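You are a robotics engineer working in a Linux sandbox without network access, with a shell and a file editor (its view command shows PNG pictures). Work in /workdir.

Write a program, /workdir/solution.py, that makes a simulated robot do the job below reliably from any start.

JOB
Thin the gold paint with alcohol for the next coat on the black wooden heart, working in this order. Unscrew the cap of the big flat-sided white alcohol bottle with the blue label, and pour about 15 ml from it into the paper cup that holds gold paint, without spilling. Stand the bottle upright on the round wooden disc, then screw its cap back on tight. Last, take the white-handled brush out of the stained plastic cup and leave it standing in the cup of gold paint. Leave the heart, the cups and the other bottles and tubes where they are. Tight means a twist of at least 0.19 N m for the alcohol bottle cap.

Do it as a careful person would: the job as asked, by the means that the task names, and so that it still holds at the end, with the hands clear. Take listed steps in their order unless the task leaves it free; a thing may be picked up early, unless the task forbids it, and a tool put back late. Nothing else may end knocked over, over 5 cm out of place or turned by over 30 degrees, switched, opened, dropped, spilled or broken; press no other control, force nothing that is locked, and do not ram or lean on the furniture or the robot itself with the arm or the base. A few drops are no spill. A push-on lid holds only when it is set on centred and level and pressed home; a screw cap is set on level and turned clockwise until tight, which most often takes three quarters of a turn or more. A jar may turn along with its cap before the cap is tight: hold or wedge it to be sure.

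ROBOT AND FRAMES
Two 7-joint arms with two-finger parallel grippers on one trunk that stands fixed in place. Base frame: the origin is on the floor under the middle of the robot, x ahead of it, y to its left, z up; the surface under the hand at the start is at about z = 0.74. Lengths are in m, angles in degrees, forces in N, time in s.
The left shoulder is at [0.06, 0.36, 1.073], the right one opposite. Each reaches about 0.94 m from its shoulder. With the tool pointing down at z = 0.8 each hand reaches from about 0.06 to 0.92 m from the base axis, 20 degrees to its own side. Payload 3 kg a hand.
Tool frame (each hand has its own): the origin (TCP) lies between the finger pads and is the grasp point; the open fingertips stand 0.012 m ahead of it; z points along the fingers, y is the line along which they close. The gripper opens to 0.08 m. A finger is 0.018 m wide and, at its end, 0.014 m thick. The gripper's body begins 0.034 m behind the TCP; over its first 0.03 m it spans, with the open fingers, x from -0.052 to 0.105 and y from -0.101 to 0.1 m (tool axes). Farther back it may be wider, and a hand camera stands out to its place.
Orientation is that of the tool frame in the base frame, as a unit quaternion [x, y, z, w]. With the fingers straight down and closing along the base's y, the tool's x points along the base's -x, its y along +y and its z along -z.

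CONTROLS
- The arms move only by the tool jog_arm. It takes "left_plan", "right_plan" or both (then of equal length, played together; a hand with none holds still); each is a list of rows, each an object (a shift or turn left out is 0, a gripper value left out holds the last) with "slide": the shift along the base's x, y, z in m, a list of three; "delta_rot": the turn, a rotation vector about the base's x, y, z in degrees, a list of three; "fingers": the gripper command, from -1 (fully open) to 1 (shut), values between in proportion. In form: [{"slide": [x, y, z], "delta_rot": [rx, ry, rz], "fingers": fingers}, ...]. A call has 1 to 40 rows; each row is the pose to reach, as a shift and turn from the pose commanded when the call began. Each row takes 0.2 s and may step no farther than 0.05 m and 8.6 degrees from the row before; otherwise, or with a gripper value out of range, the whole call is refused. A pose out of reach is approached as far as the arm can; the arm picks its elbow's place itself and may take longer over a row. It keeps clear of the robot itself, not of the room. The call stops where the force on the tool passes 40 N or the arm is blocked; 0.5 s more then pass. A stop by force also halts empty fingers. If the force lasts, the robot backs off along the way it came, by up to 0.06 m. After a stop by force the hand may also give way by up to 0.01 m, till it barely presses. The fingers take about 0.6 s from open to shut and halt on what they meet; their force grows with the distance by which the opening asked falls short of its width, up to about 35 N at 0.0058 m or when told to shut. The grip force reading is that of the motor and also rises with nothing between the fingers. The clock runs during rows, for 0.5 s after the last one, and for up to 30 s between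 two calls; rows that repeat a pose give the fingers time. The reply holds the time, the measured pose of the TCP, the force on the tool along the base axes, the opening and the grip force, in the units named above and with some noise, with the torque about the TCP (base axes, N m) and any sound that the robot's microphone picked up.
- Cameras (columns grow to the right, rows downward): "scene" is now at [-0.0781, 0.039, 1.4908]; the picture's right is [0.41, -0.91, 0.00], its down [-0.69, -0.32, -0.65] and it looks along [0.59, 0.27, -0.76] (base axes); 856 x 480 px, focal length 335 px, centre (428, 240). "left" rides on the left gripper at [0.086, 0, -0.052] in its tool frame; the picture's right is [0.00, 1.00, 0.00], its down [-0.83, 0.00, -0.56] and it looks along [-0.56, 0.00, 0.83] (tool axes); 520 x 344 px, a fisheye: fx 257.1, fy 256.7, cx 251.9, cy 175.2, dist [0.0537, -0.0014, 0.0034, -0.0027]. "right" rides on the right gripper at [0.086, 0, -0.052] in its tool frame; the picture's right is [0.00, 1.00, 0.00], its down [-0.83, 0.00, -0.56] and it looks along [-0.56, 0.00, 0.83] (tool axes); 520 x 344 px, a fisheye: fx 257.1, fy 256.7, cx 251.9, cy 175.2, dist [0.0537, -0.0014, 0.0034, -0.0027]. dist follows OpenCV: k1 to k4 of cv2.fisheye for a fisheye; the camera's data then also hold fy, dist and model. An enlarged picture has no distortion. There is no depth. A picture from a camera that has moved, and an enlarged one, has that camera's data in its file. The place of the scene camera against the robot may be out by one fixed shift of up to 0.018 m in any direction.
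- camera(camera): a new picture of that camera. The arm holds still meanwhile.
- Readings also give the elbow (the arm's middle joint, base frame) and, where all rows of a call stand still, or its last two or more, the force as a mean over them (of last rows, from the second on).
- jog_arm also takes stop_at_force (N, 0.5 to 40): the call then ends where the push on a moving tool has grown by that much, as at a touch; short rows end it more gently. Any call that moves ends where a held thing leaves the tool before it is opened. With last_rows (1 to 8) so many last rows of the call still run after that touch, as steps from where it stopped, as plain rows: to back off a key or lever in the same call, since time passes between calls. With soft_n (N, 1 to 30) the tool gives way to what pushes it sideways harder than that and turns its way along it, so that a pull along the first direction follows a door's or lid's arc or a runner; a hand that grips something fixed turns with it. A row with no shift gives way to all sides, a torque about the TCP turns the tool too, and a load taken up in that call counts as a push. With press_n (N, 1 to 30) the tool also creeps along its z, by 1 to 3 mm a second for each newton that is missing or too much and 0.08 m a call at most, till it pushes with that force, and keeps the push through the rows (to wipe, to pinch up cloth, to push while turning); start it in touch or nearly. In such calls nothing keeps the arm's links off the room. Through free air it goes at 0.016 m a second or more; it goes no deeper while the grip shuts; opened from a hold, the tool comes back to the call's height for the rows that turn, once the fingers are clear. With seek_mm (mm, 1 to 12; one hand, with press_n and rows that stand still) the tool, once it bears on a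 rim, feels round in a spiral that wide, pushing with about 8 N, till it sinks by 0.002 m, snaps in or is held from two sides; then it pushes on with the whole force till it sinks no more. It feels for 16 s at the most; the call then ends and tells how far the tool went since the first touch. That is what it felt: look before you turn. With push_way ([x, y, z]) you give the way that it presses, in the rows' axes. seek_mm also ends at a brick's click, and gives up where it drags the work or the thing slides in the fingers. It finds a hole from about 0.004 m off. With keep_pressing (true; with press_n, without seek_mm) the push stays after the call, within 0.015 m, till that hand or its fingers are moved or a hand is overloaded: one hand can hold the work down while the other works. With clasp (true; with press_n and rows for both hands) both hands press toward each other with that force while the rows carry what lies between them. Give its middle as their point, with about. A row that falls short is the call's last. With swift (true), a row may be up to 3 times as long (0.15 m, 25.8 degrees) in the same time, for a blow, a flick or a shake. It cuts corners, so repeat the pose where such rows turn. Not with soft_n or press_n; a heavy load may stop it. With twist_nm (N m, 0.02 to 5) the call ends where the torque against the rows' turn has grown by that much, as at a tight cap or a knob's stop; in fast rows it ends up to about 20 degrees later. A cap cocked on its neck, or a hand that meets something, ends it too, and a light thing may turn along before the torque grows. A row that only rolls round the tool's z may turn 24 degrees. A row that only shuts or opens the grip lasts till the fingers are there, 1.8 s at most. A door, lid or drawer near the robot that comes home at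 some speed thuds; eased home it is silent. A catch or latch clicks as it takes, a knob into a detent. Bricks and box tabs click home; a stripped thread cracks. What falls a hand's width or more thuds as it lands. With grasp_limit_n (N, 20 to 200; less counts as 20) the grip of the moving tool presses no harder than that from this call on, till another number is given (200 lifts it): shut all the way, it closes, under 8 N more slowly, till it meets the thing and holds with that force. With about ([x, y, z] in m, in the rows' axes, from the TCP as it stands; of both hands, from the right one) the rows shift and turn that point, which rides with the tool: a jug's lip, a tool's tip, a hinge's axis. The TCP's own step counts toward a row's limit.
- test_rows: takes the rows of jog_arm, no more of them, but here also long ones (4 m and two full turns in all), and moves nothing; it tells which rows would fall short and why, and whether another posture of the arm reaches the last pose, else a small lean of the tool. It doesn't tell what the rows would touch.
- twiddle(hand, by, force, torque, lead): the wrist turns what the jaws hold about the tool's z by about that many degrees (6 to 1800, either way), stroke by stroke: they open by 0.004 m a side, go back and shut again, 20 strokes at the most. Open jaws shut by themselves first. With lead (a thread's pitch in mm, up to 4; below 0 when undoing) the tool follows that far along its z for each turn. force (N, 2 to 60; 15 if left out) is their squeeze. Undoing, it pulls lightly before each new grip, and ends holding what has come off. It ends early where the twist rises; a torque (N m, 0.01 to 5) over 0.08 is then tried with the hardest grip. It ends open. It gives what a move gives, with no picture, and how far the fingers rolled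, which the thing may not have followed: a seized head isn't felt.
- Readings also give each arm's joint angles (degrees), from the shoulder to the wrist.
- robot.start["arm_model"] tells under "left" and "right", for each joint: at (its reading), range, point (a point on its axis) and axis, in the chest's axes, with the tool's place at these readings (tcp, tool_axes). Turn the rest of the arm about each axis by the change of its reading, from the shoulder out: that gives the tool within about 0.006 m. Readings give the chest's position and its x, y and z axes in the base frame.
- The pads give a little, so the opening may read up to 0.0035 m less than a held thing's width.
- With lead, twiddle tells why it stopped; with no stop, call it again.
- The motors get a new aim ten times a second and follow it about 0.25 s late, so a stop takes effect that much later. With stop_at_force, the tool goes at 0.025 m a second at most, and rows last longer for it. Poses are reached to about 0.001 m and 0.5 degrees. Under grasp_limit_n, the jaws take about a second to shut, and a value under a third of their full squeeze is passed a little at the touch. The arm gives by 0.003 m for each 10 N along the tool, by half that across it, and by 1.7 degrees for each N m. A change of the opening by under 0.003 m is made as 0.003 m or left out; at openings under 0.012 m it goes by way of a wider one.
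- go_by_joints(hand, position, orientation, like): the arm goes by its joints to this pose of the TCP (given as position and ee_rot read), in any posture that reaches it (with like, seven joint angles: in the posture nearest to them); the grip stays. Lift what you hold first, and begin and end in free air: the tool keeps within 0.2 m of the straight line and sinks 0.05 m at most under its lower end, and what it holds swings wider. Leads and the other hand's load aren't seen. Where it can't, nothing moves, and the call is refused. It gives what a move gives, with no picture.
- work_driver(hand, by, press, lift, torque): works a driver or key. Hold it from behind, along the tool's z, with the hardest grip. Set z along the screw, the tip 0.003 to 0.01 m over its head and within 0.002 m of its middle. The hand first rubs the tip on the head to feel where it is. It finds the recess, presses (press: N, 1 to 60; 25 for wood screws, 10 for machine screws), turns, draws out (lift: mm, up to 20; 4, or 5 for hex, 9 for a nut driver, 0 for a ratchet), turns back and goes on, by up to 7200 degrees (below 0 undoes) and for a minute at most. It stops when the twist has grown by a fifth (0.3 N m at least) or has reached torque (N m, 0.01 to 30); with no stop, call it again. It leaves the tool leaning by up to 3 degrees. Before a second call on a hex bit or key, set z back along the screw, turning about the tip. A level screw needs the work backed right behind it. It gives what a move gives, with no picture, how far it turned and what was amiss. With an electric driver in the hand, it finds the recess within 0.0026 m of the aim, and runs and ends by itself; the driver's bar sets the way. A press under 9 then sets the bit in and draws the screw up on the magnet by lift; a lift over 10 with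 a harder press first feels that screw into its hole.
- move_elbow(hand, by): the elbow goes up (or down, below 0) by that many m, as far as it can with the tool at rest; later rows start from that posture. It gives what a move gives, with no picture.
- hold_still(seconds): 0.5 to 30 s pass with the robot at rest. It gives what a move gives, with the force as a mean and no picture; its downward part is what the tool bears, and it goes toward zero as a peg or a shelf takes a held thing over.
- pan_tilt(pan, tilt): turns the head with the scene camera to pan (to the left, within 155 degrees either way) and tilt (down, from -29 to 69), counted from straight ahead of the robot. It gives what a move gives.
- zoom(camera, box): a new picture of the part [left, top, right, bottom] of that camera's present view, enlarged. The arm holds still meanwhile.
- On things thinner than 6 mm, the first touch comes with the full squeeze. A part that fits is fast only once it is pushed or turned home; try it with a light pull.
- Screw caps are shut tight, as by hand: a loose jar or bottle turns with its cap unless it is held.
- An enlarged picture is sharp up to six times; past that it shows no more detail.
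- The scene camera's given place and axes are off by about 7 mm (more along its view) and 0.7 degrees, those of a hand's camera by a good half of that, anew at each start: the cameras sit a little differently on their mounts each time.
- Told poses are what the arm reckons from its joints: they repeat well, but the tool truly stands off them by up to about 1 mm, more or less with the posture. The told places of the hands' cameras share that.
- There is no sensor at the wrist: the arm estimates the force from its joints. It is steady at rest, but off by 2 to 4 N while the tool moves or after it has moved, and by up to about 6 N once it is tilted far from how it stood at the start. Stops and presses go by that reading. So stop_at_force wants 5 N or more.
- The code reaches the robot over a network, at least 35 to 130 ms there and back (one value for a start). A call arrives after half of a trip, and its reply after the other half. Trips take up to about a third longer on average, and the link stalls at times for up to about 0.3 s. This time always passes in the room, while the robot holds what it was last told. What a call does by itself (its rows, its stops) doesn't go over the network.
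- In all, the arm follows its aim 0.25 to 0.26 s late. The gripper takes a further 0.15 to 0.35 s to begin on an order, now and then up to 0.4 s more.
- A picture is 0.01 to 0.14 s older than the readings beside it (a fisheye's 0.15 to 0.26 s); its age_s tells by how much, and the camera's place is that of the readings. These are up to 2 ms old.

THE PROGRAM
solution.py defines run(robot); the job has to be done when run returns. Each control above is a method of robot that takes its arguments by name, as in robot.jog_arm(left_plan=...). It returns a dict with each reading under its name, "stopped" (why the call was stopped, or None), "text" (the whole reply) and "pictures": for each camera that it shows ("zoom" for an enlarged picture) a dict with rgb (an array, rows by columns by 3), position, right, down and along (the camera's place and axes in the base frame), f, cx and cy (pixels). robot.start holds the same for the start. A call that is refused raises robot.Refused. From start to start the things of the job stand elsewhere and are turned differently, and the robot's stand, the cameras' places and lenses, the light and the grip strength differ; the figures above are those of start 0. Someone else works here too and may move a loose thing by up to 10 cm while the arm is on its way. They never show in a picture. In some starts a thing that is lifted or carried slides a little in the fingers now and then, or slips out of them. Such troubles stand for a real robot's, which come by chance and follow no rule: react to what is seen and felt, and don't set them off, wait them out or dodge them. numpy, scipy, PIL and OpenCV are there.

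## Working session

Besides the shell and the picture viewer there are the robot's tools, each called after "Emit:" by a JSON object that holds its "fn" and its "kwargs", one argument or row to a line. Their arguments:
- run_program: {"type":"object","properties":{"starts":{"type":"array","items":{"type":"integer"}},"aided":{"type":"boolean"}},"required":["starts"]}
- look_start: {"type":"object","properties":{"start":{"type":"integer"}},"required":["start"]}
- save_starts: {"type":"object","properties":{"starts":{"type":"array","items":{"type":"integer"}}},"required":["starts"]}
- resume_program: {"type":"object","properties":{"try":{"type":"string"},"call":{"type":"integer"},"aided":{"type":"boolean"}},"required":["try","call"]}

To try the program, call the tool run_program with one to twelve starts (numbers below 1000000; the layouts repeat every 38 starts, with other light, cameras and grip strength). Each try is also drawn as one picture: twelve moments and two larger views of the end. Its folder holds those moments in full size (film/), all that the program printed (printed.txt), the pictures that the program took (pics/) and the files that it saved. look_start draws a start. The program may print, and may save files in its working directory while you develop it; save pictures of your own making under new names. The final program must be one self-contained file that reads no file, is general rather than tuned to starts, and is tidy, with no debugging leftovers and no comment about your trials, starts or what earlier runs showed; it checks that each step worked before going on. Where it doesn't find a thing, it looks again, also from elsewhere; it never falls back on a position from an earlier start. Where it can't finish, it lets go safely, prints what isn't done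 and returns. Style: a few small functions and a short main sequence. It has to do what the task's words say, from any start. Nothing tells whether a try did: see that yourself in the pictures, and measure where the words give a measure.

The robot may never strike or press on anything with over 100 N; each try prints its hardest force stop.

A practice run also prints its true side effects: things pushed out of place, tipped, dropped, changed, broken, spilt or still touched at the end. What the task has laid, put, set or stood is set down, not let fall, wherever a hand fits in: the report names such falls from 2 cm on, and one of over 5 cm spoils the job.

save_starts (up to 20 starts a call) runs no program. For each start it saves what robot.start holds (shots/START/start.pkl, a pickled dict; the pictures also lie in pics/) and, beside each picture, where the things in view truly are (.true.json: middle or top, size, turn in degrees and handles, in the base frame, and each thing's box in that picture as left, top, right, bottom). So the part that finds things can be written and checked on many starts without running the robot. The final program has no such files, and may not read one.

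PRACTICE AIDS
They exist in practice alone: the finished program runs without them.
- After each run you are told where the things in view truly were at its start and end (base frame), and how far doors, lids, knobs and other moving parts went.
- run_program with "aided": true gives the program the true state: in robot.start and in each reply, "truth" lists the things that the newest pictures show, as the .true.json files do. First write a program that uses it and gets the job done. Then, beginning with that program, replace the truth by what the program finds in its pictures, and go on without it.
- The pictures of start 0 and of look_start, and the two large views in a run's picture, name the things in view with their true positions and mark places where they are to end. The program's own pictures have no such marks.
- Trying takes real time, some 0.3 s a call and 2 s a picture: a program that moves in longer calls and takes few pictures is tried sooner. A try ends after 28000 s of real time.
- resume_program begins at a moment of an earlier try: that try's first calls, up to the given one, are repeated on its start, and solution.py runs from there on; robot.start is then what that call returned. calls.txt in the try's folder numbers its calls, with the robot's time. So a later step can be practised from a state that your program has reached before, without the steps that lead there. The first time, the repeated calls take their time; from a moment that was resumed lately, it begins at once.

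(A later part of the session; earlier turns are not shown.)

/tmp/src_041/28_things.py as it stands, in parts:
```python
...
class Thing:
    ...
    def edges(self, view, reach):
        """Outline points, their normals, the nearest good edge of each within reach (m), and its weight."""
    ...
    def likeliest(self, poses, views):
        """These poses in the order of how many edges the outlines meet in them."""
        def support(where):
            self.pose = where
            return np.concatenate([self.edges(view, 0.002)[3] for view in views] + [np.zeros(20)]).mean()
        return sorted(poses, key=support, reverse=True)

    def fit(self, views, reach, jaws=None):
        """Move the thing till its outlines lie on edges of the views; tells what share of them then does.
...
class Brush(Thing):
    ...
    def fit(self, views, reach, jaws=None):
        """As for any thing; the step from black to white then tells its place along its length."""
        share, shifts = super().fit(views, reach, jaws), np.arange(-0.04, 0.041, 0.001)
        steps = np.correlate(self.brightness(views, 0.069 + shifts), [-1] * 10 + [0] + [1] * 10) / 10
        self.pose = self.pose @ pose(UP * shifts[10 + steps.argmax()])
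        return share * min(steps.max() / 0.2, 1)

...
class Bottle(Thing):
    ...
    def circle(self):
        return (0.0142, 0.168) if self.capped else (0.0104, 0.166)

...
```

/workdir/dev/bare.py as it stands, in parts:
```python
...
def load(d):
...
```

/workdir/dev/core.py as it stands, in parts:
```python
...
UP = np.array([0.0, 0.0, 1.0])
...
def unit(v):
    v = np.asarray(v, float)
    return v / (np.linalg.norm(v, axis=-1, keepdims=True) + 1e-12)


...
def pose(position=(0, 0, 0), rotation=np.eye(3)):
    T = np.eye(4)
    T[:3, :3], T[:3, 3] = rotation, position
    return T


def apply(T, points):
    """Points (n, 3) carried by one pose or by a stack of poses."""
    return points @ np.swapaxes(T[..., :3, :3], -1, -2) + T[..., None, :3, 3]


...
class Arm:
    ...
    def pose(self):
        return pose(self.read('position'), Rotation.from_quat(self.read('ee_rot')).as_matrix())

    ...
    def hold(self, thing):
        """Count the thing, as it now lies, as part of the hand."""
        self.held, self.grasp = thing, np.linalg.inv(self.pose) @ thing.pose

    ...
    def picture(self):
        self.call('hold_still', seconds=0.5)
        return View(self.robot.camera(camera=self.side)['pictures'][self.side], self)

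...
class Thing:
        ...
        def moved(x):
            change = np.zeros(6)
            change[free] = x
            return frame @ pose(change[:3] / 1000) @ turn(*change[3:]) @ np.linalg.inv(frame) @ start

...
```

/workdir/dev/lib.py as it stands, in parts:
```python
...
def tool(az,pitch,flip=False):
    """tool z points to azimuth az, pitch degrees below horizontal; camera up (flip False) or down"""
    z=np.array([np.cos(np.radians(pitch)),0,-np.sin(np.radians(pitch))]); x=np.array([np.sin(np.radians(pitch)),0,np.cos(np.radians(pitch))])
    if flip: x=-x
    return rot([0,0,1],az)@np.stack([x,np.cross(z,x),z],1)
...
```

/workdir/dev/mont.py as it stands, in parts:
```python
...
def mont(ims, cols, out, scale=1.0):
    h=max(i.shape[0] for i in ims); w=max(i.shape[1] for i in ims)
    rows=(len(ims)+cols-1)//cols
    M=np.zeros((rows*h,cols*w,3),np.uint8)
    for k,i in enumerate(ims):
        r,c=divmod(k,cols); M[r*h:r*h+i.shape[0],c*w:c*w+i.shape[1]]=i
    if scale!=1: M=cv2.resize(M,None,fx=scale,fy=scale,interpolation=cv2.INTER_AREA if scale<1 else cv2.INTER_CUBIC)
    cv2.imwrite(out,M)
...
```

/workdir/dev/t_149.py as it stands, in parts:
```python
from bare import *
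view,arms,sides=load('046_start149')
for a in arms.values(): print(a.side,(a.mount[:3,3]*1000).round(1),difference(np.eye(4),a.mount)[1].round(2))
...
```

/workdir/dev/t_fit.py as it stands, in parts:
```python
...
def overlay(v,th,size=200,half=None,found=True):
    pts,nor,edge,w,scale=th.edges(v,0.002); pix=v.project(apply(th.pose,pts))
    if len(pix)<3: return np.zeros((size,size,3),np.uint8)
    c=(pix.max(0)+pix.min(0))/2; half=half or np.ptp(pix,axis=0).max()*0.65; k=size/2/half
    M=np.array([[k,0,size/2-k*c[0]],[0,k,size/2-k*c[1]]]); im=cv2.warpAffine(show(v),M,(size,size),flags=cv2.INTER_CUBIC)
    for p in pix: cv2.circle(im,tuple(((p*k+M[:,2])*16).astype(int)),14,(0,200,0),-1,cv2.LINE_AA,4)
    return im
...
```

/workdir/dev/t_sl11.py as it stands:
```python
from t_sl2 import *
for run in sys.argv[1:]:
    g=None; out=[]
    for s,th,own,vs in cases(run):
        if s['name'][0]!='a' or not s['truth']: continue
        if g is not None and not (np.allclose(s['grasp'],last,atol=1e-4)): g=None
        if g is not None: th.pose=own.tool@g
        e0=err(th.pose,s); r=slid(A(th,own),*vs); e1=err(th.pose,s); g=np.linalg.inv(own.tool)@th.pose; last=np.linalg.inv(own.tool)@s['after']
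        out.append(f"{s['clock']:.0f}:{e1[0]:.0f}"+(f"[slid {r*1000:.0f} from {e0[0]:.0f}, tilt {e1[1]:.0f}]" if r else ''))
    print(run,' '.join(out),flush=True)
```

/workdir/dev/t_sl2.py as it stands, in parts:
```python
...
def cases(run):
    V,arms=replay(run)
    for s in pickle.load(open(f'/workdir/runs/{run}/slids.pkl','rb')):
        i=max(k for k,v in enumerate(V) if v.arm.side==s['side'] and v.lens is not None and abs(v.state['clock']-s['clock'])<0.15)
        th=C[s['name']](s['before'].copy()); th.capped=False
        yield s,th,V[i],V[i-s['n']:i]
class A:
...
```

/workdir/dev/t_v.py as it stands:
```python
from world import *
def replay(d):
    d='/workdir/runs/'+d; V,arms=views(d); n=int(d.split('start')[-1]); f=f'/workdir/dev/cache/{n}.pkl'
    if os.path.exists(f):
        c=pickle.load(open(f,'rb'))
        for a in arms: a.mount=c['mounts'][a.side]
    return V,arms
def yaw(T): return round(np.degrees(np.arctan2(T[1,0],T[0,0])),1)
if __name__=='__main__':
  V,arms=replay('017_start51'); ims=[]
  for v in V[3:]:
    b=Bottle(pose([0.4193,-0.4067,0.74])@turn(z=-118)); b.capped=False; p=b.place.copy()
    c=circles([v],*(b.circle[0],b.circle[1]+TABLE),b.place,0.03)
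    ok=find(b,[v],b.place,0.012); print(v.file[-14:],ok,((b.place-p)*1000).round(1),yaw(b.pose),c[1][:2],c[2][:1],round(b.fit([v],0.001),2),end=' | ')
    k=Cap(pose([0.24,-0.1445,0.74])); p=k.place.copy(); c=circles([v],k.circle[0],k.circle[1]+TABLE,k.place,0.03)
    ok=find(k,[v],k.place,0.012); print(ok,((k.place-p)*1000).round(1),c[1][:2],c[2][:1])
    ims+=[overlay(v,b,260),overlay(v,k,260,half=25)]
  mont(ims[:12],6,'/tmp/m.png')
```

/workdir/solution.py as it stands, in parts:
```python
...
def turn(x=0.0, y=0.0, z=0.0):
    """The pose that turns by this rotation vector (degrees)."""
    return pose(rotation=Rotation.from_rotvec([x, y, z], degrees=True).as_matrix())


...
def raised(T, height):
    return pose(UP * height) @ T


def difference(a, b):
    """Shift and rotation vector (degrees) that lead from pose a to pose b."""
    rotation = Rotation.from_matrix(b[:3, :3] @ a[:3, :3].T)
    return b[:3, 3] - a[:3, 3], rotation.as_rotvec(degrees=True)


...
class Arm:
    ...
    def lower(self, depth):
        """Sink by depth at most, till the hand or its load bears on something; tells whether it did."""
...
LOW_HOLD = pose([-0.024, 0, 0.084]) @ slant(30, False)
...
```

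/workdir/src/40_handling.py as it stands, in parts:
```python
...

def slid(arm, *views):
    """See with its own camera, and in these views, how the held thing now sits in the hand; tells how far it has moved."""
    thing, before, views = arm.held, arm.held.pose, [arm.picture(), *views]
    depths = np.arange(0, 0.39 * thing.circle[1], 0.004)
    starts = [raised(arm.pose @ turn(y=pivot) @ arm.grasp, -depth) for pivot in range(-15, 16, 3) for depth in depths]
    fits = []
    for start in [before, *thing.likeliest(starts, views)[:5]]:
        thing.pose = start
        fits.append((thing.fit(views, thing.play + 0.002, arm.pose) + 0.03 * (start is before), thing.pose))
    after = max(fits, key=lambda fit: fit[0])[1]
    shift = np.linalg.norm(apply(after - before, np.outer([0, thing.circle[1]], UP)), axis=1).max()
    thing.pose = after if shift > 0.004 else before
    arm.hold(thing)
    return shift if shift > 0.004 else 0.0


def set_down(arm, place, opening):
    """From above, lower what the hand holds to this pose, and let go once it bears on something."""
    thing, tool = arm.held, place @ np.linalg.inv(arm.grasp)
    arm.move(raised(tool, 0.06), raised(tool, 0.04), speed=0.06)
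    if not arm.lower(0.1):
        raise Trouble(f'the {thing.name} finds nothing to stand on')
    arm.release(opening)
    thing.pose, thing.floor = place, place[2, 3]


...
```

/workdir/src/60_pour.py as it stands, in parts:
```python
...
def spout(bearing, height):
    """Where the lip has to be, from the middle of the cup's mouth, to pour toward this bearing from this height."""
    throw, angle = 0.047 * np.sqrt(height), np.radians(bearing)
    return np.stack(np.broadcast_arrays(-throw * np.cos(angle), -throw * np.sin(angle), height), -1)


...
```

View /tmp/m.png

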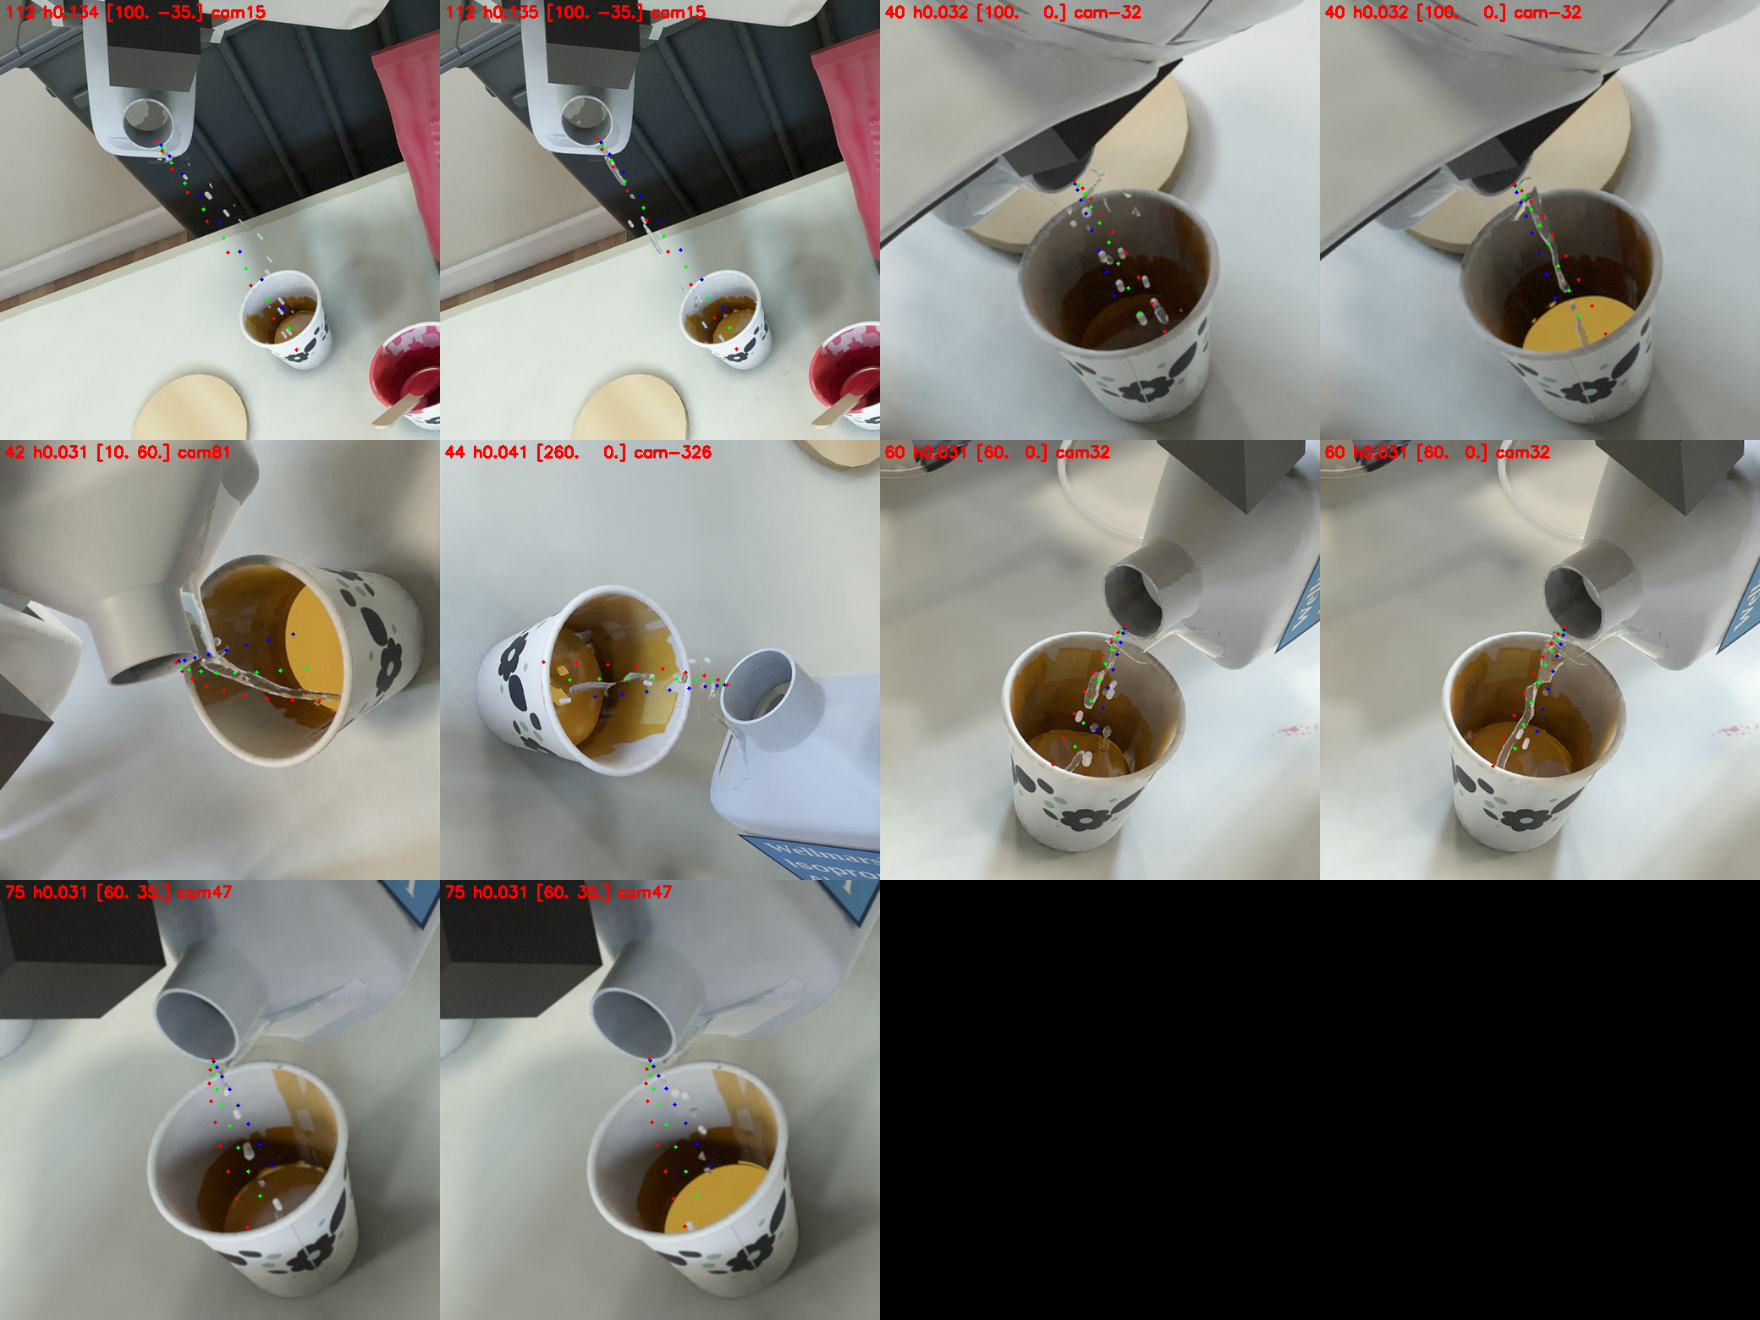

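```bash
cd /workdir; cp -r src /tmp/src_046; cp solution.py /tmp/solution_046.py; cat > /tmp/e1.py <<'EOF'
import sys; sys.path.insert(0,'/tmp'); from sub import *
sub('60_pour.py',"0.047 * np.sqrt(height)","0.033 * np.sqrt(height)")
sub('40_handling.py',"np.arange(0, 0.39 * thing.circle[1], 0.004)","np.arange(0, min(0.39 * thing.circle[1], 0.034), 0.004)")
sub('40_handling.py',"if not arm.lower(0.1):","if not arm.lower(0.13):")
EOF
python3 /tmp/e1.py; dev/build.sh; cd dev; cat > t_149b.py <<'EOF'
from bare import *
view,arms,sides=load('046_start149')
own=view(486,0.05); tool=own.tool; others=[view(483),view(484)]
a=arms['right']; a.pose=tool
H=LOW_HOLD; b=Bottle(tool@np.linalg.inv(H)); b.capped=False; grasp=np.linalg.inv(H); before=b.pose
views=[own,*others]; ims=[]
starts=[raised(tool@turn(y=p)@grasp,-d) for p in range(-15,16,3) for d in np.arange(0,0.034,0.004)]
best=[]
for s in [before,*b.likeliest(starts,views)[:5]]:
    b.pose=s; f=b.fit(views,0.005,tool); print(round(f,3),'start',((s[:3,3]-before[:3,3])*1000).round(),'end',((b.place-before[:3,3])*1000).round(),difference(before,b.pose)[1].round(),[len(b.edges(v,0.003)[3]) for v in views],[round(float(b.edges(v,0.003)[3].sum()),1) for v in views]); best.append((f,b.pose))
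b.pose=best[0][1]; ims+=[overlay(v,b,500) for v in views]
b.pose=max(best[1:],key=lambda x:x[0])[1]; ims+=[overlay(v,b,500) for v in views]
mont(ims,3,'/tmp/m.png')
EOF
/tmp/py t_149b.py; ls ../runs/*/slids.pkl; sed -n '/^class Thing/,/^class Vessel/p' ../src/28_things.py
```

```text
2069 solution.py
0.345 start [0. 0. 0.] end [-2.  9. -1.] [3. 1. 0.] [68, 43, 141] [58.3, 26.2, 59.1]
0.418 start [  6. -22. -19.] end [  6. -24. -18.] [-15.  -4.  -0.] [124, 141, 141] [72.2, 87.5, 81.6]
0.418 start [  0.   0. -24.] end [ -2.   8. -24.] [2. 1. 0.] [97, 141, 141] [78.5, 103.8, 82.7]
0.419 start [  4. -13. -22.] end [  1.  -4. -22.] [-6. -2. -0.] [125, 141, 141] [88.6, 90.7, 80.8]
0.418 start [  5. -17. -18.] end [  4. -16. -20.] [-12.  -3.  -0.] [123, 141, 141] [74.6, 86.2, 83.8]
0.352 start [ -1.   4. -23.] end [ -3.  11. -25.] [5. 1. 0.] [94, 140, 140] [78.0, 88.8, 72.7]
../runs/026_start43/slids.pkl
../runs/026_start46/slids.pkl
../runs/026_start47/slids.pkl
../runs/026_start51/slids.pkl
../runs/026_start55/slids.pkl
../runs/026_start61/slids.pkl
../runs/032_start41/slids.pkl
../runs/032_start47/slids.pkl
../runs/032_start61/slids.pkl
../runs/032_start64/slids.pkl
../runs/032_start74/slids.pkl
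../runs/032_start75/slids.pkl
../runs/033_start103/slids.pkl
../runs/033_start112/slids.pkl
../runs/033_start77/slids.pkl
../runs/033_start88/slids.pkl
../runs/034_start112/slids.pkl
../runs/034_start40/slids.pkl
../runs/034_start42/slids.pkl
../runs/034_start44/slids.pkl
../runs/034_start60/slids.pkl
../runs/034_start75/slids.pkl
../runs/035_start45/slids.pkl
../runs/035_start48/slids.pkl
../runs/035_start52/slids.pkl
../runs/035_start53/slids.pkl
../runs/035_start54/slids.pkl
../runs/036_start56/slids.pkl
../runs/036_start57/slids.pkl
../runs/036_start58/slids.pkl
../runs/036_start59/slids.pkl
../runs/036_start62/slids.pkl
../runs/036_start63/slids.pkl
../runs/037_start56/slids.pkl
../runs/037_start57/slids.pkl
../runs/040_start57/slids.pkl
../runs/040_start66/slids.pkl
../runs/040_start67/slids.pkl
../runs/045_start75/slids.pkl
class Thing:
    """A thing of known shape. Its outlines in a picture are those of its convex parts."""

    parts = ()           # point sets in the thing's own frame
    solids = ()          # upright blocks that hold it: half sizes x and y, corner radius, foot, top
    balls = NO_LOAD      # balls that cover it while it is carried
    free = (0, 1)        # what a fit may change: shifts x, y, z, then turns about x, y, z
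    circle = None        # radius and height of the level circle by which it is spotted
    stretch = (0, 0)     # how far that circle is drawn out along x and y, to a rounded oblong
    floor = TABLE        # the height of what it stands on
    yaws = (0,)          # the turns in which it looks different
    guesses = 1          # how many of those are fitted
    least = 0.35         # the share of its outline that has to show for it to count as found
    play = 0.001         # how far the cameras may differ about its outline while it is held
    lost = None          # once it has dropped: the shape in which it was last seen

    def __init__(self, where=np.eye(4)):
        self.pose = where

    @property
    def place(self):
        return self.pose[:3, 3]

    @property
    def top(self):
        return self.pose[:3] @ [0, 0, self.circle[1], 1]

    def carried(self, grasp):
        return np.column_stack([apply(grasp, self.balls[:, :3]), self.balls[:, 3]])

    def distance(self, points):
        local, gaps = (points - self.place) @ self.pose[:3, :3], []
        for half_x, half_y, corner, foot, top in self.solids:
            out = np.maximum(np.abs(local - UP * (foot + top) / 2) - [half_x - corner, half_y - corner, (top - foot) / 2], 0)
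            gaps.append(np.hypot(np.maximum(np.hypot(out[..., 0], out[..., 1]) - corner, 0), out[..., 2]))
        return np.min(gaps, 0)

    def outline(self, view, count=48):
        """Points (own frame) on the outlines that this view shows, and the outlines' normals in the picture."""
        points, normals, covers = [], [], []
        for part in self.parts:
            pixels, local = view.project(apply(self.pose, part)), apply(np.linalg.inv(view.pose) @ self.pose, part)
            hull = cv2.convexHull(np.float32(local[:, :2] / np.maximum(local[:, 2:], 0.01)), returnPoints=False)[:, 0]
            hull = np.append(hull, hull[0])
            run = np.append(0, np.cumsum(np.linalg.norm(np.diff(pixels[hull], axis=0), axis=1)))
            steps = np.linspace(0, run[-1], count, endpoint=False)
            on = np.stack([np.interp(steps, run, column) for column in part[hull].T], 1)
            pixels = view.project(apply(self.pose, on))
            shown = [all(cv2.pointPolygonTest(cover, tuple(p), True) < -1 for cover in covers) for p in pixels]
            points.append(on[shown])
            normals.append(unit(np.roll(pixels, 1, 0) - np.roll(pixels, -1, 0))[shown, ::-1] * [-1, 1])
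            if np.ptp(part[:, 2]) > 0:
                covers.append(pixels.astype(np.float32))
        return np.vstack(points), np.vstack(normals)

    def edges(self, view, reach):
        """Outline points, their normals, the nearest good edge of each within reach (m), and its weight."""
        points, normals = self.outline(view)
        pixels = view.project(apply(self.pose, points))
        ranges = np.linalg.norm(apply(self.pose, points) - view.eye, axis=1)
        scale = view.focal[0] / np.linalg.norm(self.place - view.eye)
        step = max(0.5, reach * scale / 12)
        span = np.arange(-15, 16) * step
        lines = (pixels[:, None] + span[:, None] * normals[:, None]).astype(np.float32)
        seen = cv2.remap(view.depth, lines, None, cv2.INTER_NEAREST).min(1) > ranges
        profile = cv2.remap(view.soft, lines, None, cv2.INTER_LINEAR)
        slope = np.linalg.norm(ndimage.gaussian_filter1d(profile, 1, axis=1, order=1, mode='nearest'), axis=2)
        slope /= min(step, 1) * (profile.mean((1, 2))[:, None] + 20)
        peak = (slope == ndimage.maximum_filter1d(slope, 3, axis=1))
        merit = (peak * slope / (slope + 0.06) * np.exp(-0.5 * (span / max(reach * scale * 0.6, 1.2)) ** 2))[:, 1:-1]
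        best, rows = merit.argmax(1) + 1, np.arange(len(points))
        a, b, c = (slope[rows, best + k] for k in (-1, 0, 1))
        offset = span[best] + step * ((c - a) / np.maximum(4 * b - 2 * a - 2 * c, 1e-6)).clip(-1, 1)
        weight = b ** 2 / (b ** 2 + 0.02 ** 2) * (merit.max(1) > 0)
        return points[seen], normals[seen], (pixels + offset[:, None] * normals)[seen], weight[seen], scale

    def likeliest(self, poses, views):
        """These poses in the order of how many edges the outlines meet in them."""
        def support(where):
            self.pose = where
            return np.concatenate([self.edges(view, 0.002)[3] for view in views] + [np.zeros(20)]).mean()
        return sorted(poses, key=support, reverse=True)

    def fit(self, views, reach, jaws=None):
        """Move the thing till its outlines lie on edges of the views; tells what share of them then does.

        What the views hardly show stays as it was. Between the jaws of a tool in that pose, it can only slide and pivot."""
        free, frame = (list(self.free), self.pose) if jaws is None else ([0, 2, 4], jaws)
        start, x = self.pose, np.zeros(len(free))

        def moved(x):
            change = np.zeros(6)
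            change[free] = x
            return frame @ pose(change[:3] / 1000) @ turn(*change[3:]) @ np.linalg.inv(frame) @ start

        def misses(x):
            T, out = moved(x), []
            for view, points, normals, edge, weight, scale in found:
                off = ((view.project(apply(T, points)) - edge) * normals).sum(1)
                out.append(np.column_stack([off, 0.1 * scale * apply(T - start, points)]) / max(reach * scale / 3, 0.5))
            return np.vstack(out)

        for reach in np.geomspace(reach, 0.001 if jaws is None else self.play, 6):
            found = [(view, *self.edges(view, reach)) for view in views]
            weight = np.concatenate([each[4] for each in found])
            if len(weight) < 12:
                return 0.0
            for _ in range(3):
                now = misses(x)
                trust = weight[:, None] / np.hypot(1, now[:, :1])
                slopes = np.stack([(trust * (misses(x + step) - now)).ravel() for step in np.eye(len(x))], 1)
                x = x - np.linalg.lstsq(slopes, (trust * now).ravel(), rcond=None)[0]
            self.pose = moved(x)
        return np.mean(weight * (np.abs(misses(x)[:, 0]) < 1.5))

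    def examine(self, views, place):
        """Fit the thing to the views, standing near this place; tells how well it fits."""
        heading, fits = np.degrees(np.arctan2(self.pose[1, 0], self.pose[0, 0])), []
        for self.pose in self.likeliest([pose(place) @ turn(z=heading + yaw) for yaw in self.yaws], views)[:self.guesses]:
            fits.append((self.fit(views, 0.004), self.pose))
        share, self.pose = max(fits, key=lambda fit: fit[0])
        return share


class Pads(Thing):
    """The dark pads of the open fingers."""
    CORNERS = np.array([(6.5, 40, 12), (6.5, 50.5, 12), (9.3, 48.8, -4.2), (9.3, 40, -4.2)]) / 1000
    parts = [np.vstack([CORNERS, CORNERS * [-1, 1, 1]])]
    parts += [parts[0] * [1, -1, 1]]
    free = (0, 1, 2)


class Disc(Thing):
    name = 'wooden disc'
    parts = [ring(0.05, 0.006)]
    solids = [(0.05, 0.05, 0.05, 0, 0.006)]
    circle = (0.05, 0.006)

    def coloured(self, red, green, blue):
        return red > 0.55 and 0.12 < 1 - blue / red < 0.5

    def bears(self, thing):
        return np.linalg.norm(thing.place - self.top) < 0.018


class Vessel(Thing):
```

View /tmp/m.png

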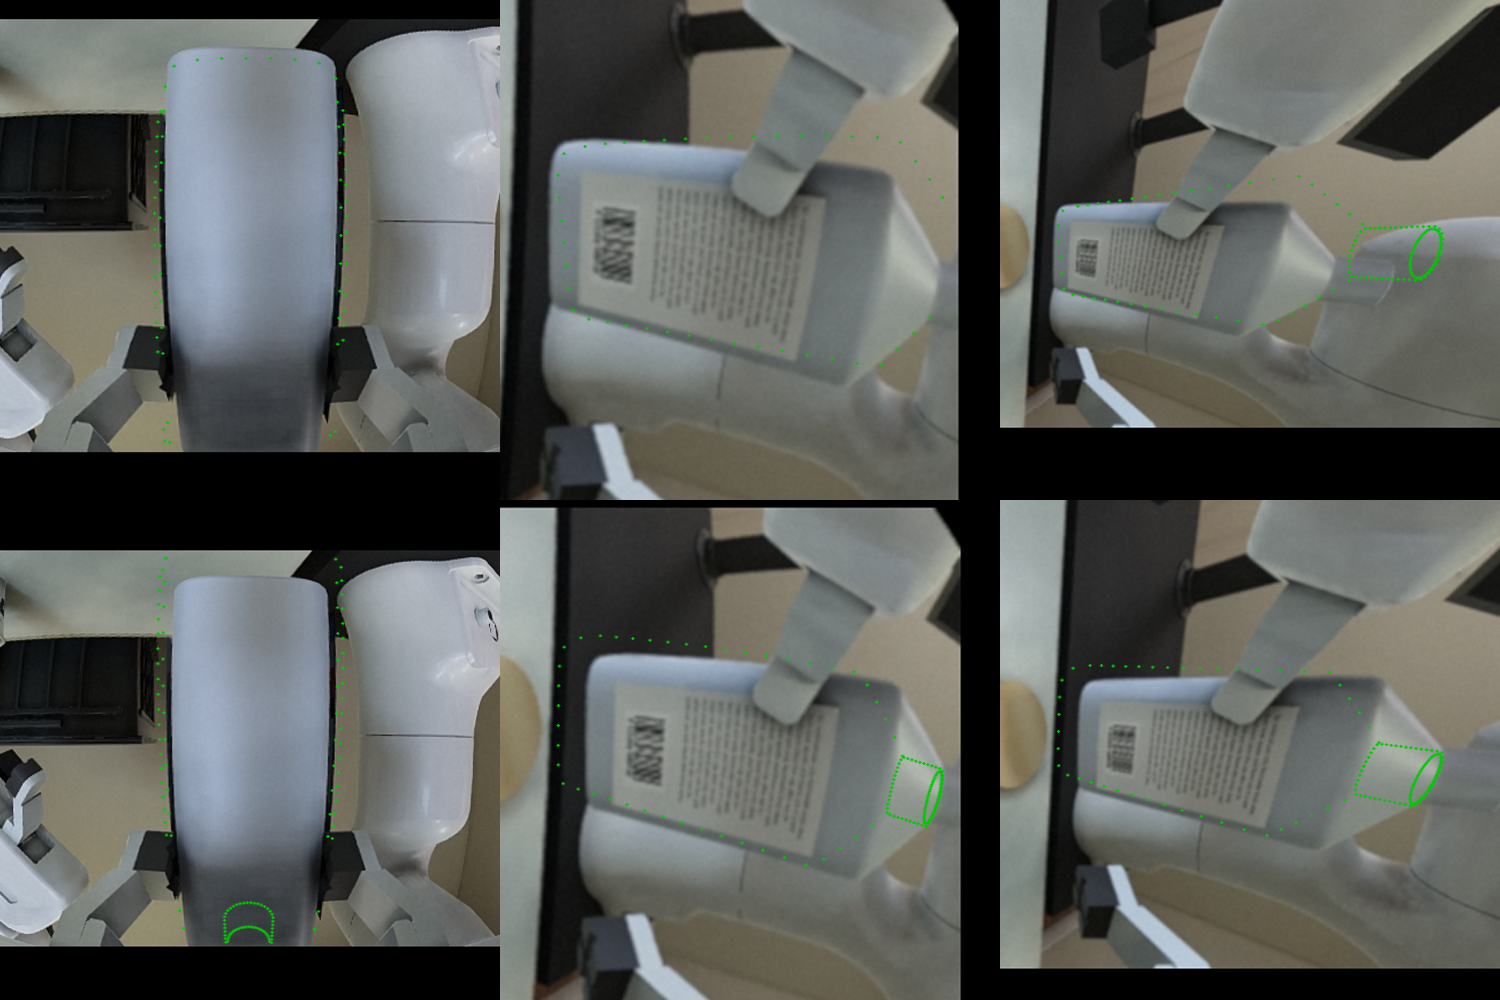

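```bash
cd /workdir/dev; cat > t_149c.py <<'EOF'
from bare import *
import time
view,arms,sides=load('046_start149')
own=view(486,0.05); tool=own.tool; others=[view(483),view(484)]
a=arms['right']; a.pose=tool
H=LOW_HOLD; b=Bottle(tool@np.linalg.inv(H)); b.capped=False; grasp=np.linalg.inv(H); before=b.pose
views=[own,*others]; ims=[]
side=unit(np.cross(tool[:3,1],UP))
starts=[pose(side*s-UP*d)@tool@turn(y=p)@grasp for p in range(-15,16,3) for d in np.arange(0,0.034,0.004) for s in np.arange(-0.016,0.017,0.004)]
best=[]; t=time.time(); L=b.likeliest(starts,views); print(time.time()-t,len(starts))
for s in [before,*L[:10]]:
    b.pose=s; f=b.fit(views,0.005,tool); print(round(f,3),'start',((s[:3,3]-before[:3,3])*1000).round(),'end',((b.place-before[:3,3])*1000).round(),difference(before,b.pose)[1].round(),[len(b.edges(v,0.003)[3]) for v in views],[round(float(b.edges(v,0.003)[3].sum()),1) for v in views]); best.append((f,b.pose))
best.sort(key=lambda x:-x[0])
for k in (0,1):
    b.pose=best[k][1]; ims+=[overlay(v,b,500) for v in views]
mont(ims,3,'/tmp/m.png')
EOF
/tmp/py t_149c.py; grep -n "^48[0-9]\|^47[0-9]" ../runs/046_start149/calls.txt | cut -c1-150 | head -30; cat bare.py
```

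```text
11.713975667953491 891
0.345 start [0. 0. 0.] end [-2.  9. -1.] [3. 1. 0.] [68, 43, 141] [58.3, 26.2, 59.1]
0.688 start [-3. 12. -8.] end [-2.  7. -7.] [-2. -1. -0.] [79, 69, 140] [70.1, 57.6, 97.1]
0.54 start [ -2.   8. -24.] end [ -2.   6. -24.] [-2. -0. -0.] [113, 141, 141] [84.9, 104.1, 90.5]
0.448 start [ -4.  16. -25.] end [ -5.  17. -24.] [6. 2. 0.] [95, 140, 140] [79.5, 102.1, 84.4]
0.466 start [ -3.  12. -23.] end [ -4.  14. -24.] [3. 1. 0.] [95, 141, 141] [80.1, 105.7, 85.6]
0.514 start [-5. 20. -7.] end [-4. 14. -8.] [0. 0. 0.] [80, 69, 140] [72.2, 49.7, 92.0]
0.472 start [ -5.  20. -25.] end [ -5.  17. -24.] [5. 1. 0.] [95, 141, 140] [77.6, 101.8, 83.6]
0.524 start [-4. 16. -7.] end [-4. 15. -8.] [2. 1. 0.] [71, 68, 141] [67.1, 49.2, 92.0]
0.691 start [-2.  7. -5.] end [-2.  7. -7.] [-2. -1. -0.] [79, 69, 140] [70.1, 58.9, 96.5]
0.486 start [ -4.  16. -23.] end [ -4.  14. -24.] [2. 0. 0.] [98, 141, 141] [80.7, 99.3, 89.1]
0.537 start [ -3.  12. -24.] end [ -2.   6. -24.] [-2. -0. -0.] [115, 141, 141] [87.0, 102.3, 90.9]
470:470 791.9 s go_by_joints
471:471 793.3 s go_by_joints
472:472 794.4 s jog_arm
473:473 803.0 s jog_arm
474:474 805.5 s jog_arm
475:475 807.1 s hold_still
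476:476 807.9 s jog_arm
477:477 809.4 s hold_still
478:478 814.8 s go_by_joints
479:479 815.6 s go_by_joints
480:480 816.9 s jog_arm
481:481 825.5 s jog_arm
482:482 828.0 s jog_arm
483:483 829.6 s hold_still
484:484 831.1 s jog_arm
485:485 832.6 s hold_still
486:486 838.1 s go_by_joints
487:487 838.8 s go_by_joints
488:488 840.0 s jog_arm
489:489 848.5 s jog_arm
# rebuild views of an unlogged run from the pictures' json files
from t_v import *
import core
class Dummy:
    def __init__(s,side): s.side=side; s.mount=np.eye(4); s.pose=np.eye(4); s.opening=0.08; s.other=s
    def bulk(s,**k): return np.zeros((0,4))
    def read(s,n): return s.opening
    outline=core.Arm.outline
num=lambda f:int(os.path.basename(f).split('_')[0])
def load(d):
    arms={s:Dummy(s) for s in('left','right')}; files=[f for f in sorted(glob.glob(f'/workdir/runs/{d}/pics/*.png'),key=num) if num(f)>0]
    sides={}; side=None
    for f in files:
        k=f[:-4].split('_')[-1]
        if k!='zoom': side=k
        sides[num(f)]=(f,side)
    def view(n,opening=0.08,side=None):
        f,s=sides[n]; a=arms[side or s]; p=pic(f); a.opening=opening
        a.pose=pose(p['position'],Rotation.from_matrix(np.column_stack([p[k] for k in('right','down','along')])).as_matrix())@np.linalg.inv(CAMERA)
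        v=View(p,a); v.file=f; return v
    m=f'/tmp/mount_{d}.pkl'
    if not os.path.exists(m):
        N=sorted(sides); S=[view(N[1+3*i]) for i in range(9)]+[view(N[29+3*i]) for i in range(9)]
        calibrate(S,list(arms.values())); pickle.dump({s:a.mount for s,a in arms.items()},open(m,'wb'))
    for s,M in pickle.load(open(m,'rb')).items(): arms[s].mount=M
    return view,arms,sides
```

View /tmp/m.png

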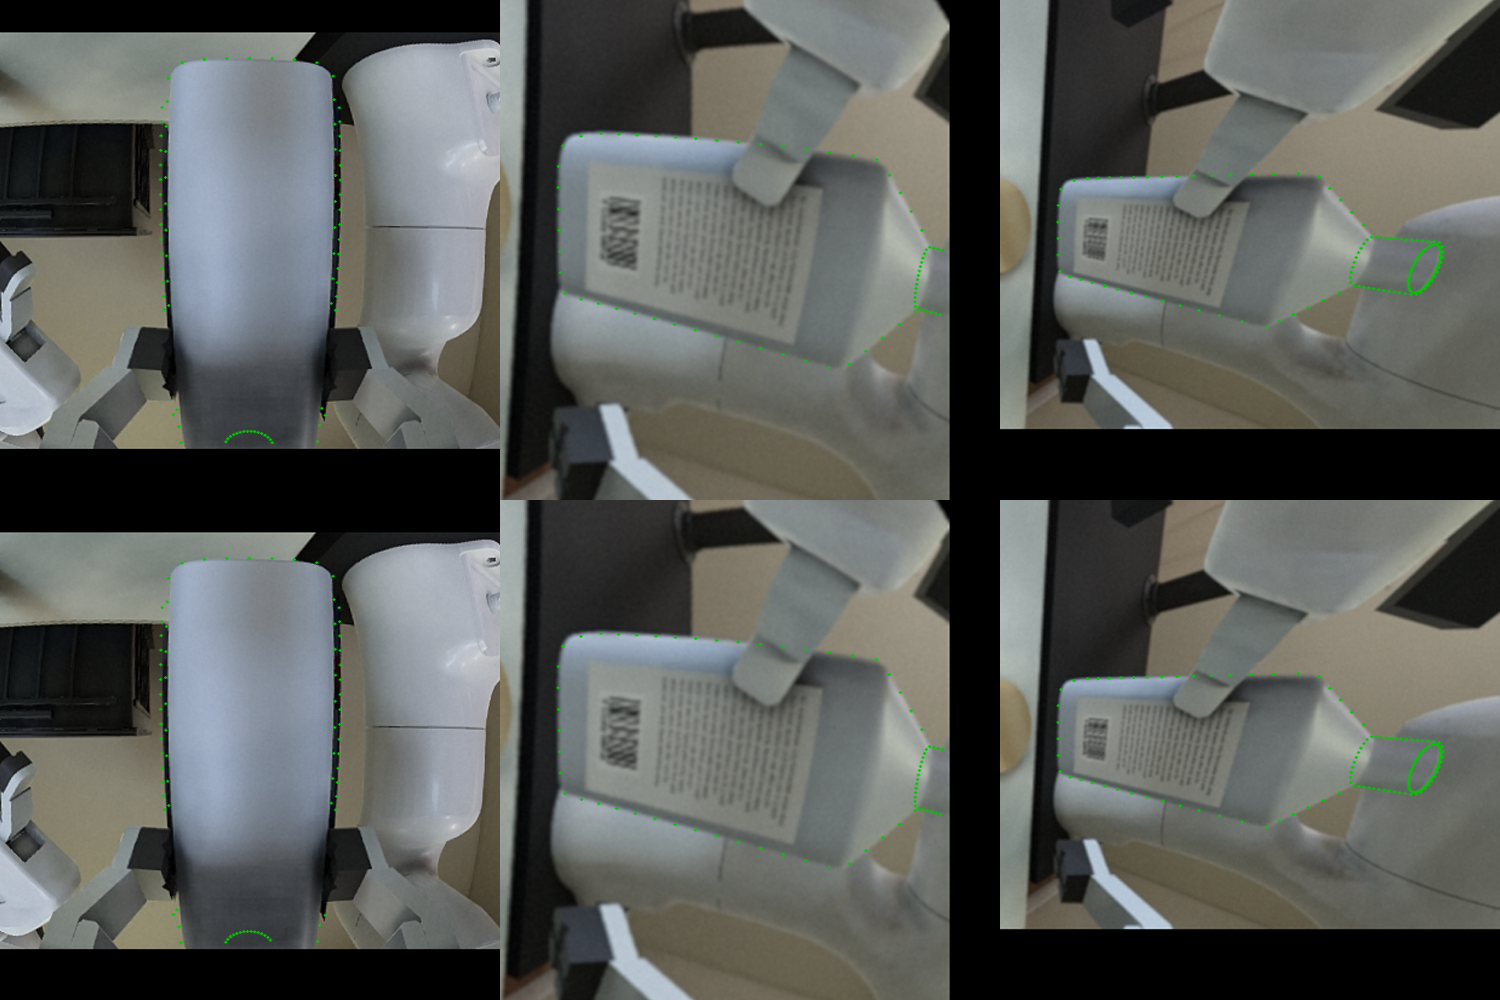

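```bash
cd /workdir; cat > /tmp/e2.py <<'EOF'
import sys; sys.path.insert(0,'/tmp'); from sub import *
cut('40_handling.py','def slid(arm','def set_down(', '''def slid(arm, *views):
    """See with its own camera, and in these views, how the held thing now sits in the hand; tells how far it has moved."""
    thing, before, views = arm.held, arm.held.pose, [arm.picture(), *views]
    depths, aside = np.arange(0, min(0.39 * thing.circle[1], 0.034), 0.004), np.cross(arm.pose[:3, 1], UP)
    for offsets in ([0], np.linspace(-0.5, 0.5, 2 * (len(depths) // 2) + 1) * depths[-1]):
        starts = [pose(offset * aside - depth * UP) @ arm.pose @ turn(y=pivot) @ arm.grasp
                  for pivot, depth, offset in itertools.product(range(-15, 16, 3), depths, offsets)]
        fits = []
        for start in [before, *thing.likeliest(starts, views)[:4 + len(offsets)]]:
            thing.pose = start
            fits.append((thing.fit(views, thing.play + 0.002, arm.pose) + 0.03 * (start is before), thing.pose))
        thing.pose = max(fits, key=lambda fit: fit[0])[1]
        shift = np.linalg.norm(apply(thing.pose - before, np.outer([0, thing.circle[1]], UP)), axis=1).max()
        if shift < 0.004:
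            thing.pose = before
            return 0.0
    arm.hold(thing)
    return shift


''')
EOF
python3 /tmp/e2.py; dev/build.sh; cd dev; cat t_sl2.py | head -40
(timeout 270 /tmp/py t_sl11.py 026_start43 026_start46 026_start47 026_start51 026_start55 026_start61 032_start41 032_start47 032_start61 032_start64 032_start74 032_start75 033_start103 033_start112 033_start77 033_start88 > /tmp/o1.txt 2>&1 &
timeout 270 /tmp/py t_sl11.py 045_start75 040_start67 040_start66 040_start57 037_start57 037_start56 036_start63 036_start62 036_start59 036_start58 035_start54 035_start53 035_start52 035_start48 035_start45 034_start75 034_start60 034_start44 034_start42 034_start40 034_start112 > /tmp/o2.txt 2>&1; wait); cat /tmp/o1.txt /tmp/o2.txt
```

```text
2073 solution.py
from t_snap import *
import core
Z={'alcohol bottle':0.083,'cap':0.0075,'brush':0.08}; C={'alcohol bottle':Bottle,'cap':Cap,'brush':Brush}
def cases(run):
    V,arms=replay(run)
    for s in pickle.load(open(f'/workdir/runs/{run}/slids.pkl','rb')):
        i=max(k for k,v in enumerate(V) if v.arm.side==s['side'] and v.lens is not None and abs(v.state['clock']-s['clock'])<0.15)
        th=C[s['name']](s['before'].copy()); th.capped=False
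        yield s,th,V[i],V[i-s['n']:i]
class A:
    def __init__(a,th,own): a.held=th; a.pose=own.tool; a.grasp=np.linalg.inv(a.pose)@th.pose; a.picture=lambda:own; a.hold=lambda t:0
def err(T,s): t=s['truth']; return np.linalg.norm(T[:3]@[0,0,Z[s['name']],1]-t['centre'])*1000,np.degrees(np.arccos(T[2,2].clip(-1,1)))-t['tilt']
if __name__=='__main__':
  core.MARGIN=0.08; rng=np.random.default_rng(1)
  for run in sys.argv[1:]:
    print(run)
    for k,(s,th,own,vs) in enumerate(cases(run)):
        if s['name'][0]=='a' and s['n']==1 and k%4: continue
        e0=err(th.pose,s); r=slid(A(th,own),*vs); e1=err(th.pose,s); out=f"{s['name'][:5]} n{s['n']} t={s['clock']:.0f} prior {e0[0]:.0f},{e0[1]:.1f} -> {r*1000:.0f}: {e1[0]:.0f},{e1[1]:.1f} |"
        for d,p in((0.005,0),(0.012,4),(0.003,-8),(0.03,2)):
            th.pose=own.tool@turn(y=-p)@np.linalg.inv(own.tool)@raised(s['before'],d); r=slid(A(th,own),*vs); e1=err(th.pose,s); out+=f"  {r*1000:.0f}: {e1[0]:.0f},{e1[1]:.1f}"
        print(out,flush=True)
026_start43 292:34[slid 22 from 53, tilt 2]
026_start46 392:1 420:1 436:0 447:1 457:0 468:0 479:1 490:1 504:0 515:1 526:1 537:1 547:2[slid 4 from 1, tilt -0] 561:2 574:2 587:1 633:1
026_start47 357:1 411:0 440:1 456:1 466:2 477:1 488:1 499:2 510:1 521:1 532:2 543:2 554:2 565:1 578:1 591:1 630:1
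026_start51 310:0 336:1 352:2 366:1 377:2 388:1 399:1 410:1 421:1 432:1 444:1 454:1 465:2 476:1 489:1 503:1 542:1
026_start55 284:1 312:2 329:2 340:1 350:1 364:1 375:1 386:1 397:2 408:1 419:1 430:2 440:1 454:2 468:2[slid 5 from 2, tilt -2] 481:2 494:3 536:3
026_start61 248:1 278:0 293:1 304:0 315:1 326:1 337:1 348:1 359:1 370:0 381:1 392:1 403:0 414:1 425:1 438:1 452:1 504:1
032_start41 320:1 359:1 369:1 381:1 394:1[slid 4 from 1, tilt -1] 406:1 417:2 428:1 440:2 451:1 462:1 474:2 518:1
032_start47 334:1 396:1 426:2 434:2 445:2 456:2 467:3 479:2 491:2 502:3 514:3 526:3 538:3 549:3 592:1
032_start61 338:1 370:1 380:1 391:1 402:2 413:1 424:2 435:1 446:1 457:2 468:2 480:1 491:1 502:1 546:1
032_start64 314:1 358:1 369:1 380:1 393:1 405:1 416:0 428:1 439:1 450:1 461:1 473:1 485:1 496:1 508:1 563:2
045_start75 
040_start67 633:2 703:1 711:2 723:2 734:2 745:3 755:2 766:3 777:3 787:3 798:2 808:3 819:2 830:2 840:3 918:3
040_start66 593:1 664:1 673:1 685:1 696:1 708:1 719:1 730:1 741:1 752:1 763:1 774:1 785:1 846:1
040_start57 367:1 434:2 442:2 453:2 464:2[slid 4 from 1, tilt -1] 475:3 486:2 496:3 507:2 518:2 529:2 539:2 550:3 560:2 644:2
037_start57 
037_start56 
036_start63 563:1 592:1 600:0 612:1 623:1 634:0 646:0 656:1 668:0 679:0 690:1 701:3[slid 4 from 0, tilt -1] 712:2 723:3 735:2 779:1[slid 7 from 3, tilt -1]
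036_start62 544:1 584:1[slid 12 from 7, tilt 1] 618:0 626:1 638:1 649:1 661:1 672:1 683:1 694:0 706:1 717:1 728:0[slid 7 from 2, tilt -0] 739:1 750:0[slid 6 from 2, tilt -0] 761:1 773:1 784:1 795:1 854:0
036_start59 563:1 618:0 642:0 651:1 661:4[slid 4 from 1, tilt -1] 673:3 684:4 695:4 707:3 718:3 729:3 740:3 750:3 761:4 809:4
```

```bash
cd /workdir/dev; grep -v "^ \|^$" ../runs/026_start43/printed.txt | cut -c1-200 | sed -n 1,60p | grep -n -i "troub\|slid\|slip\|poured\|done"; cat > t_43.py <<'EOF'
from t_sl2 import *
for s,th,own,vs in cases('026_start43'):
    if s['name'][0]!='a': continue
    print(s['clock'],s['truth'],s['before'][:3,3],s['after'][:3,3],own.state[s['side']+'_opening'])
    ims=[overlay(v,th,400) for v in [own,*vs]]
    slid(A(th,own),*vs); ims+=[overlay(v,th,400) for v in [own,*vs]]
    mont(ims,len(ims)//2,'/tmp/m.png'); break
EOF
/tmp/py t_43.py
```

```text
1:[1 t=10] [2 t=253] slid alcoh 0 t=292 err 53>53 tilt 0;   stopped: go_by_joints stopped (right hand): the held thing left the tool; the commanded pose is now the measured one
2:< pour over_cup travel head_for follow t=315> Trouble: the right arm was stopped on its way: stopped (right hand): the held thing left the tool; the commanded pose is now the measured one.
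3:< pour take_up take approach travel t=384> Trouble: the right arm finds no clear way.
4:< pour take_up take approach travel t=419> Trouble: the right arm finds no clear way.
5:< pour take_up take approach travel t=453> Trouble: the right arm finds no clear way.
6:Not done: pour 15 ml into the gold paint; stand the bottle on the disc; screw the cap on; stand the brush in the gold paint
292.3 {'name': 'alcohol bottle', 'centre': [0.466, -0.231, 0.851], 'size': [0.076, 0.051, 0.166], 'yaw': -59.0, 'tilt': 0, 'foot_top_z': [0.768, 0.934]} [ 0.4613 -0.2217  0.8201] [ 0.4613 -0.2217  0.8201] 0.0504
```

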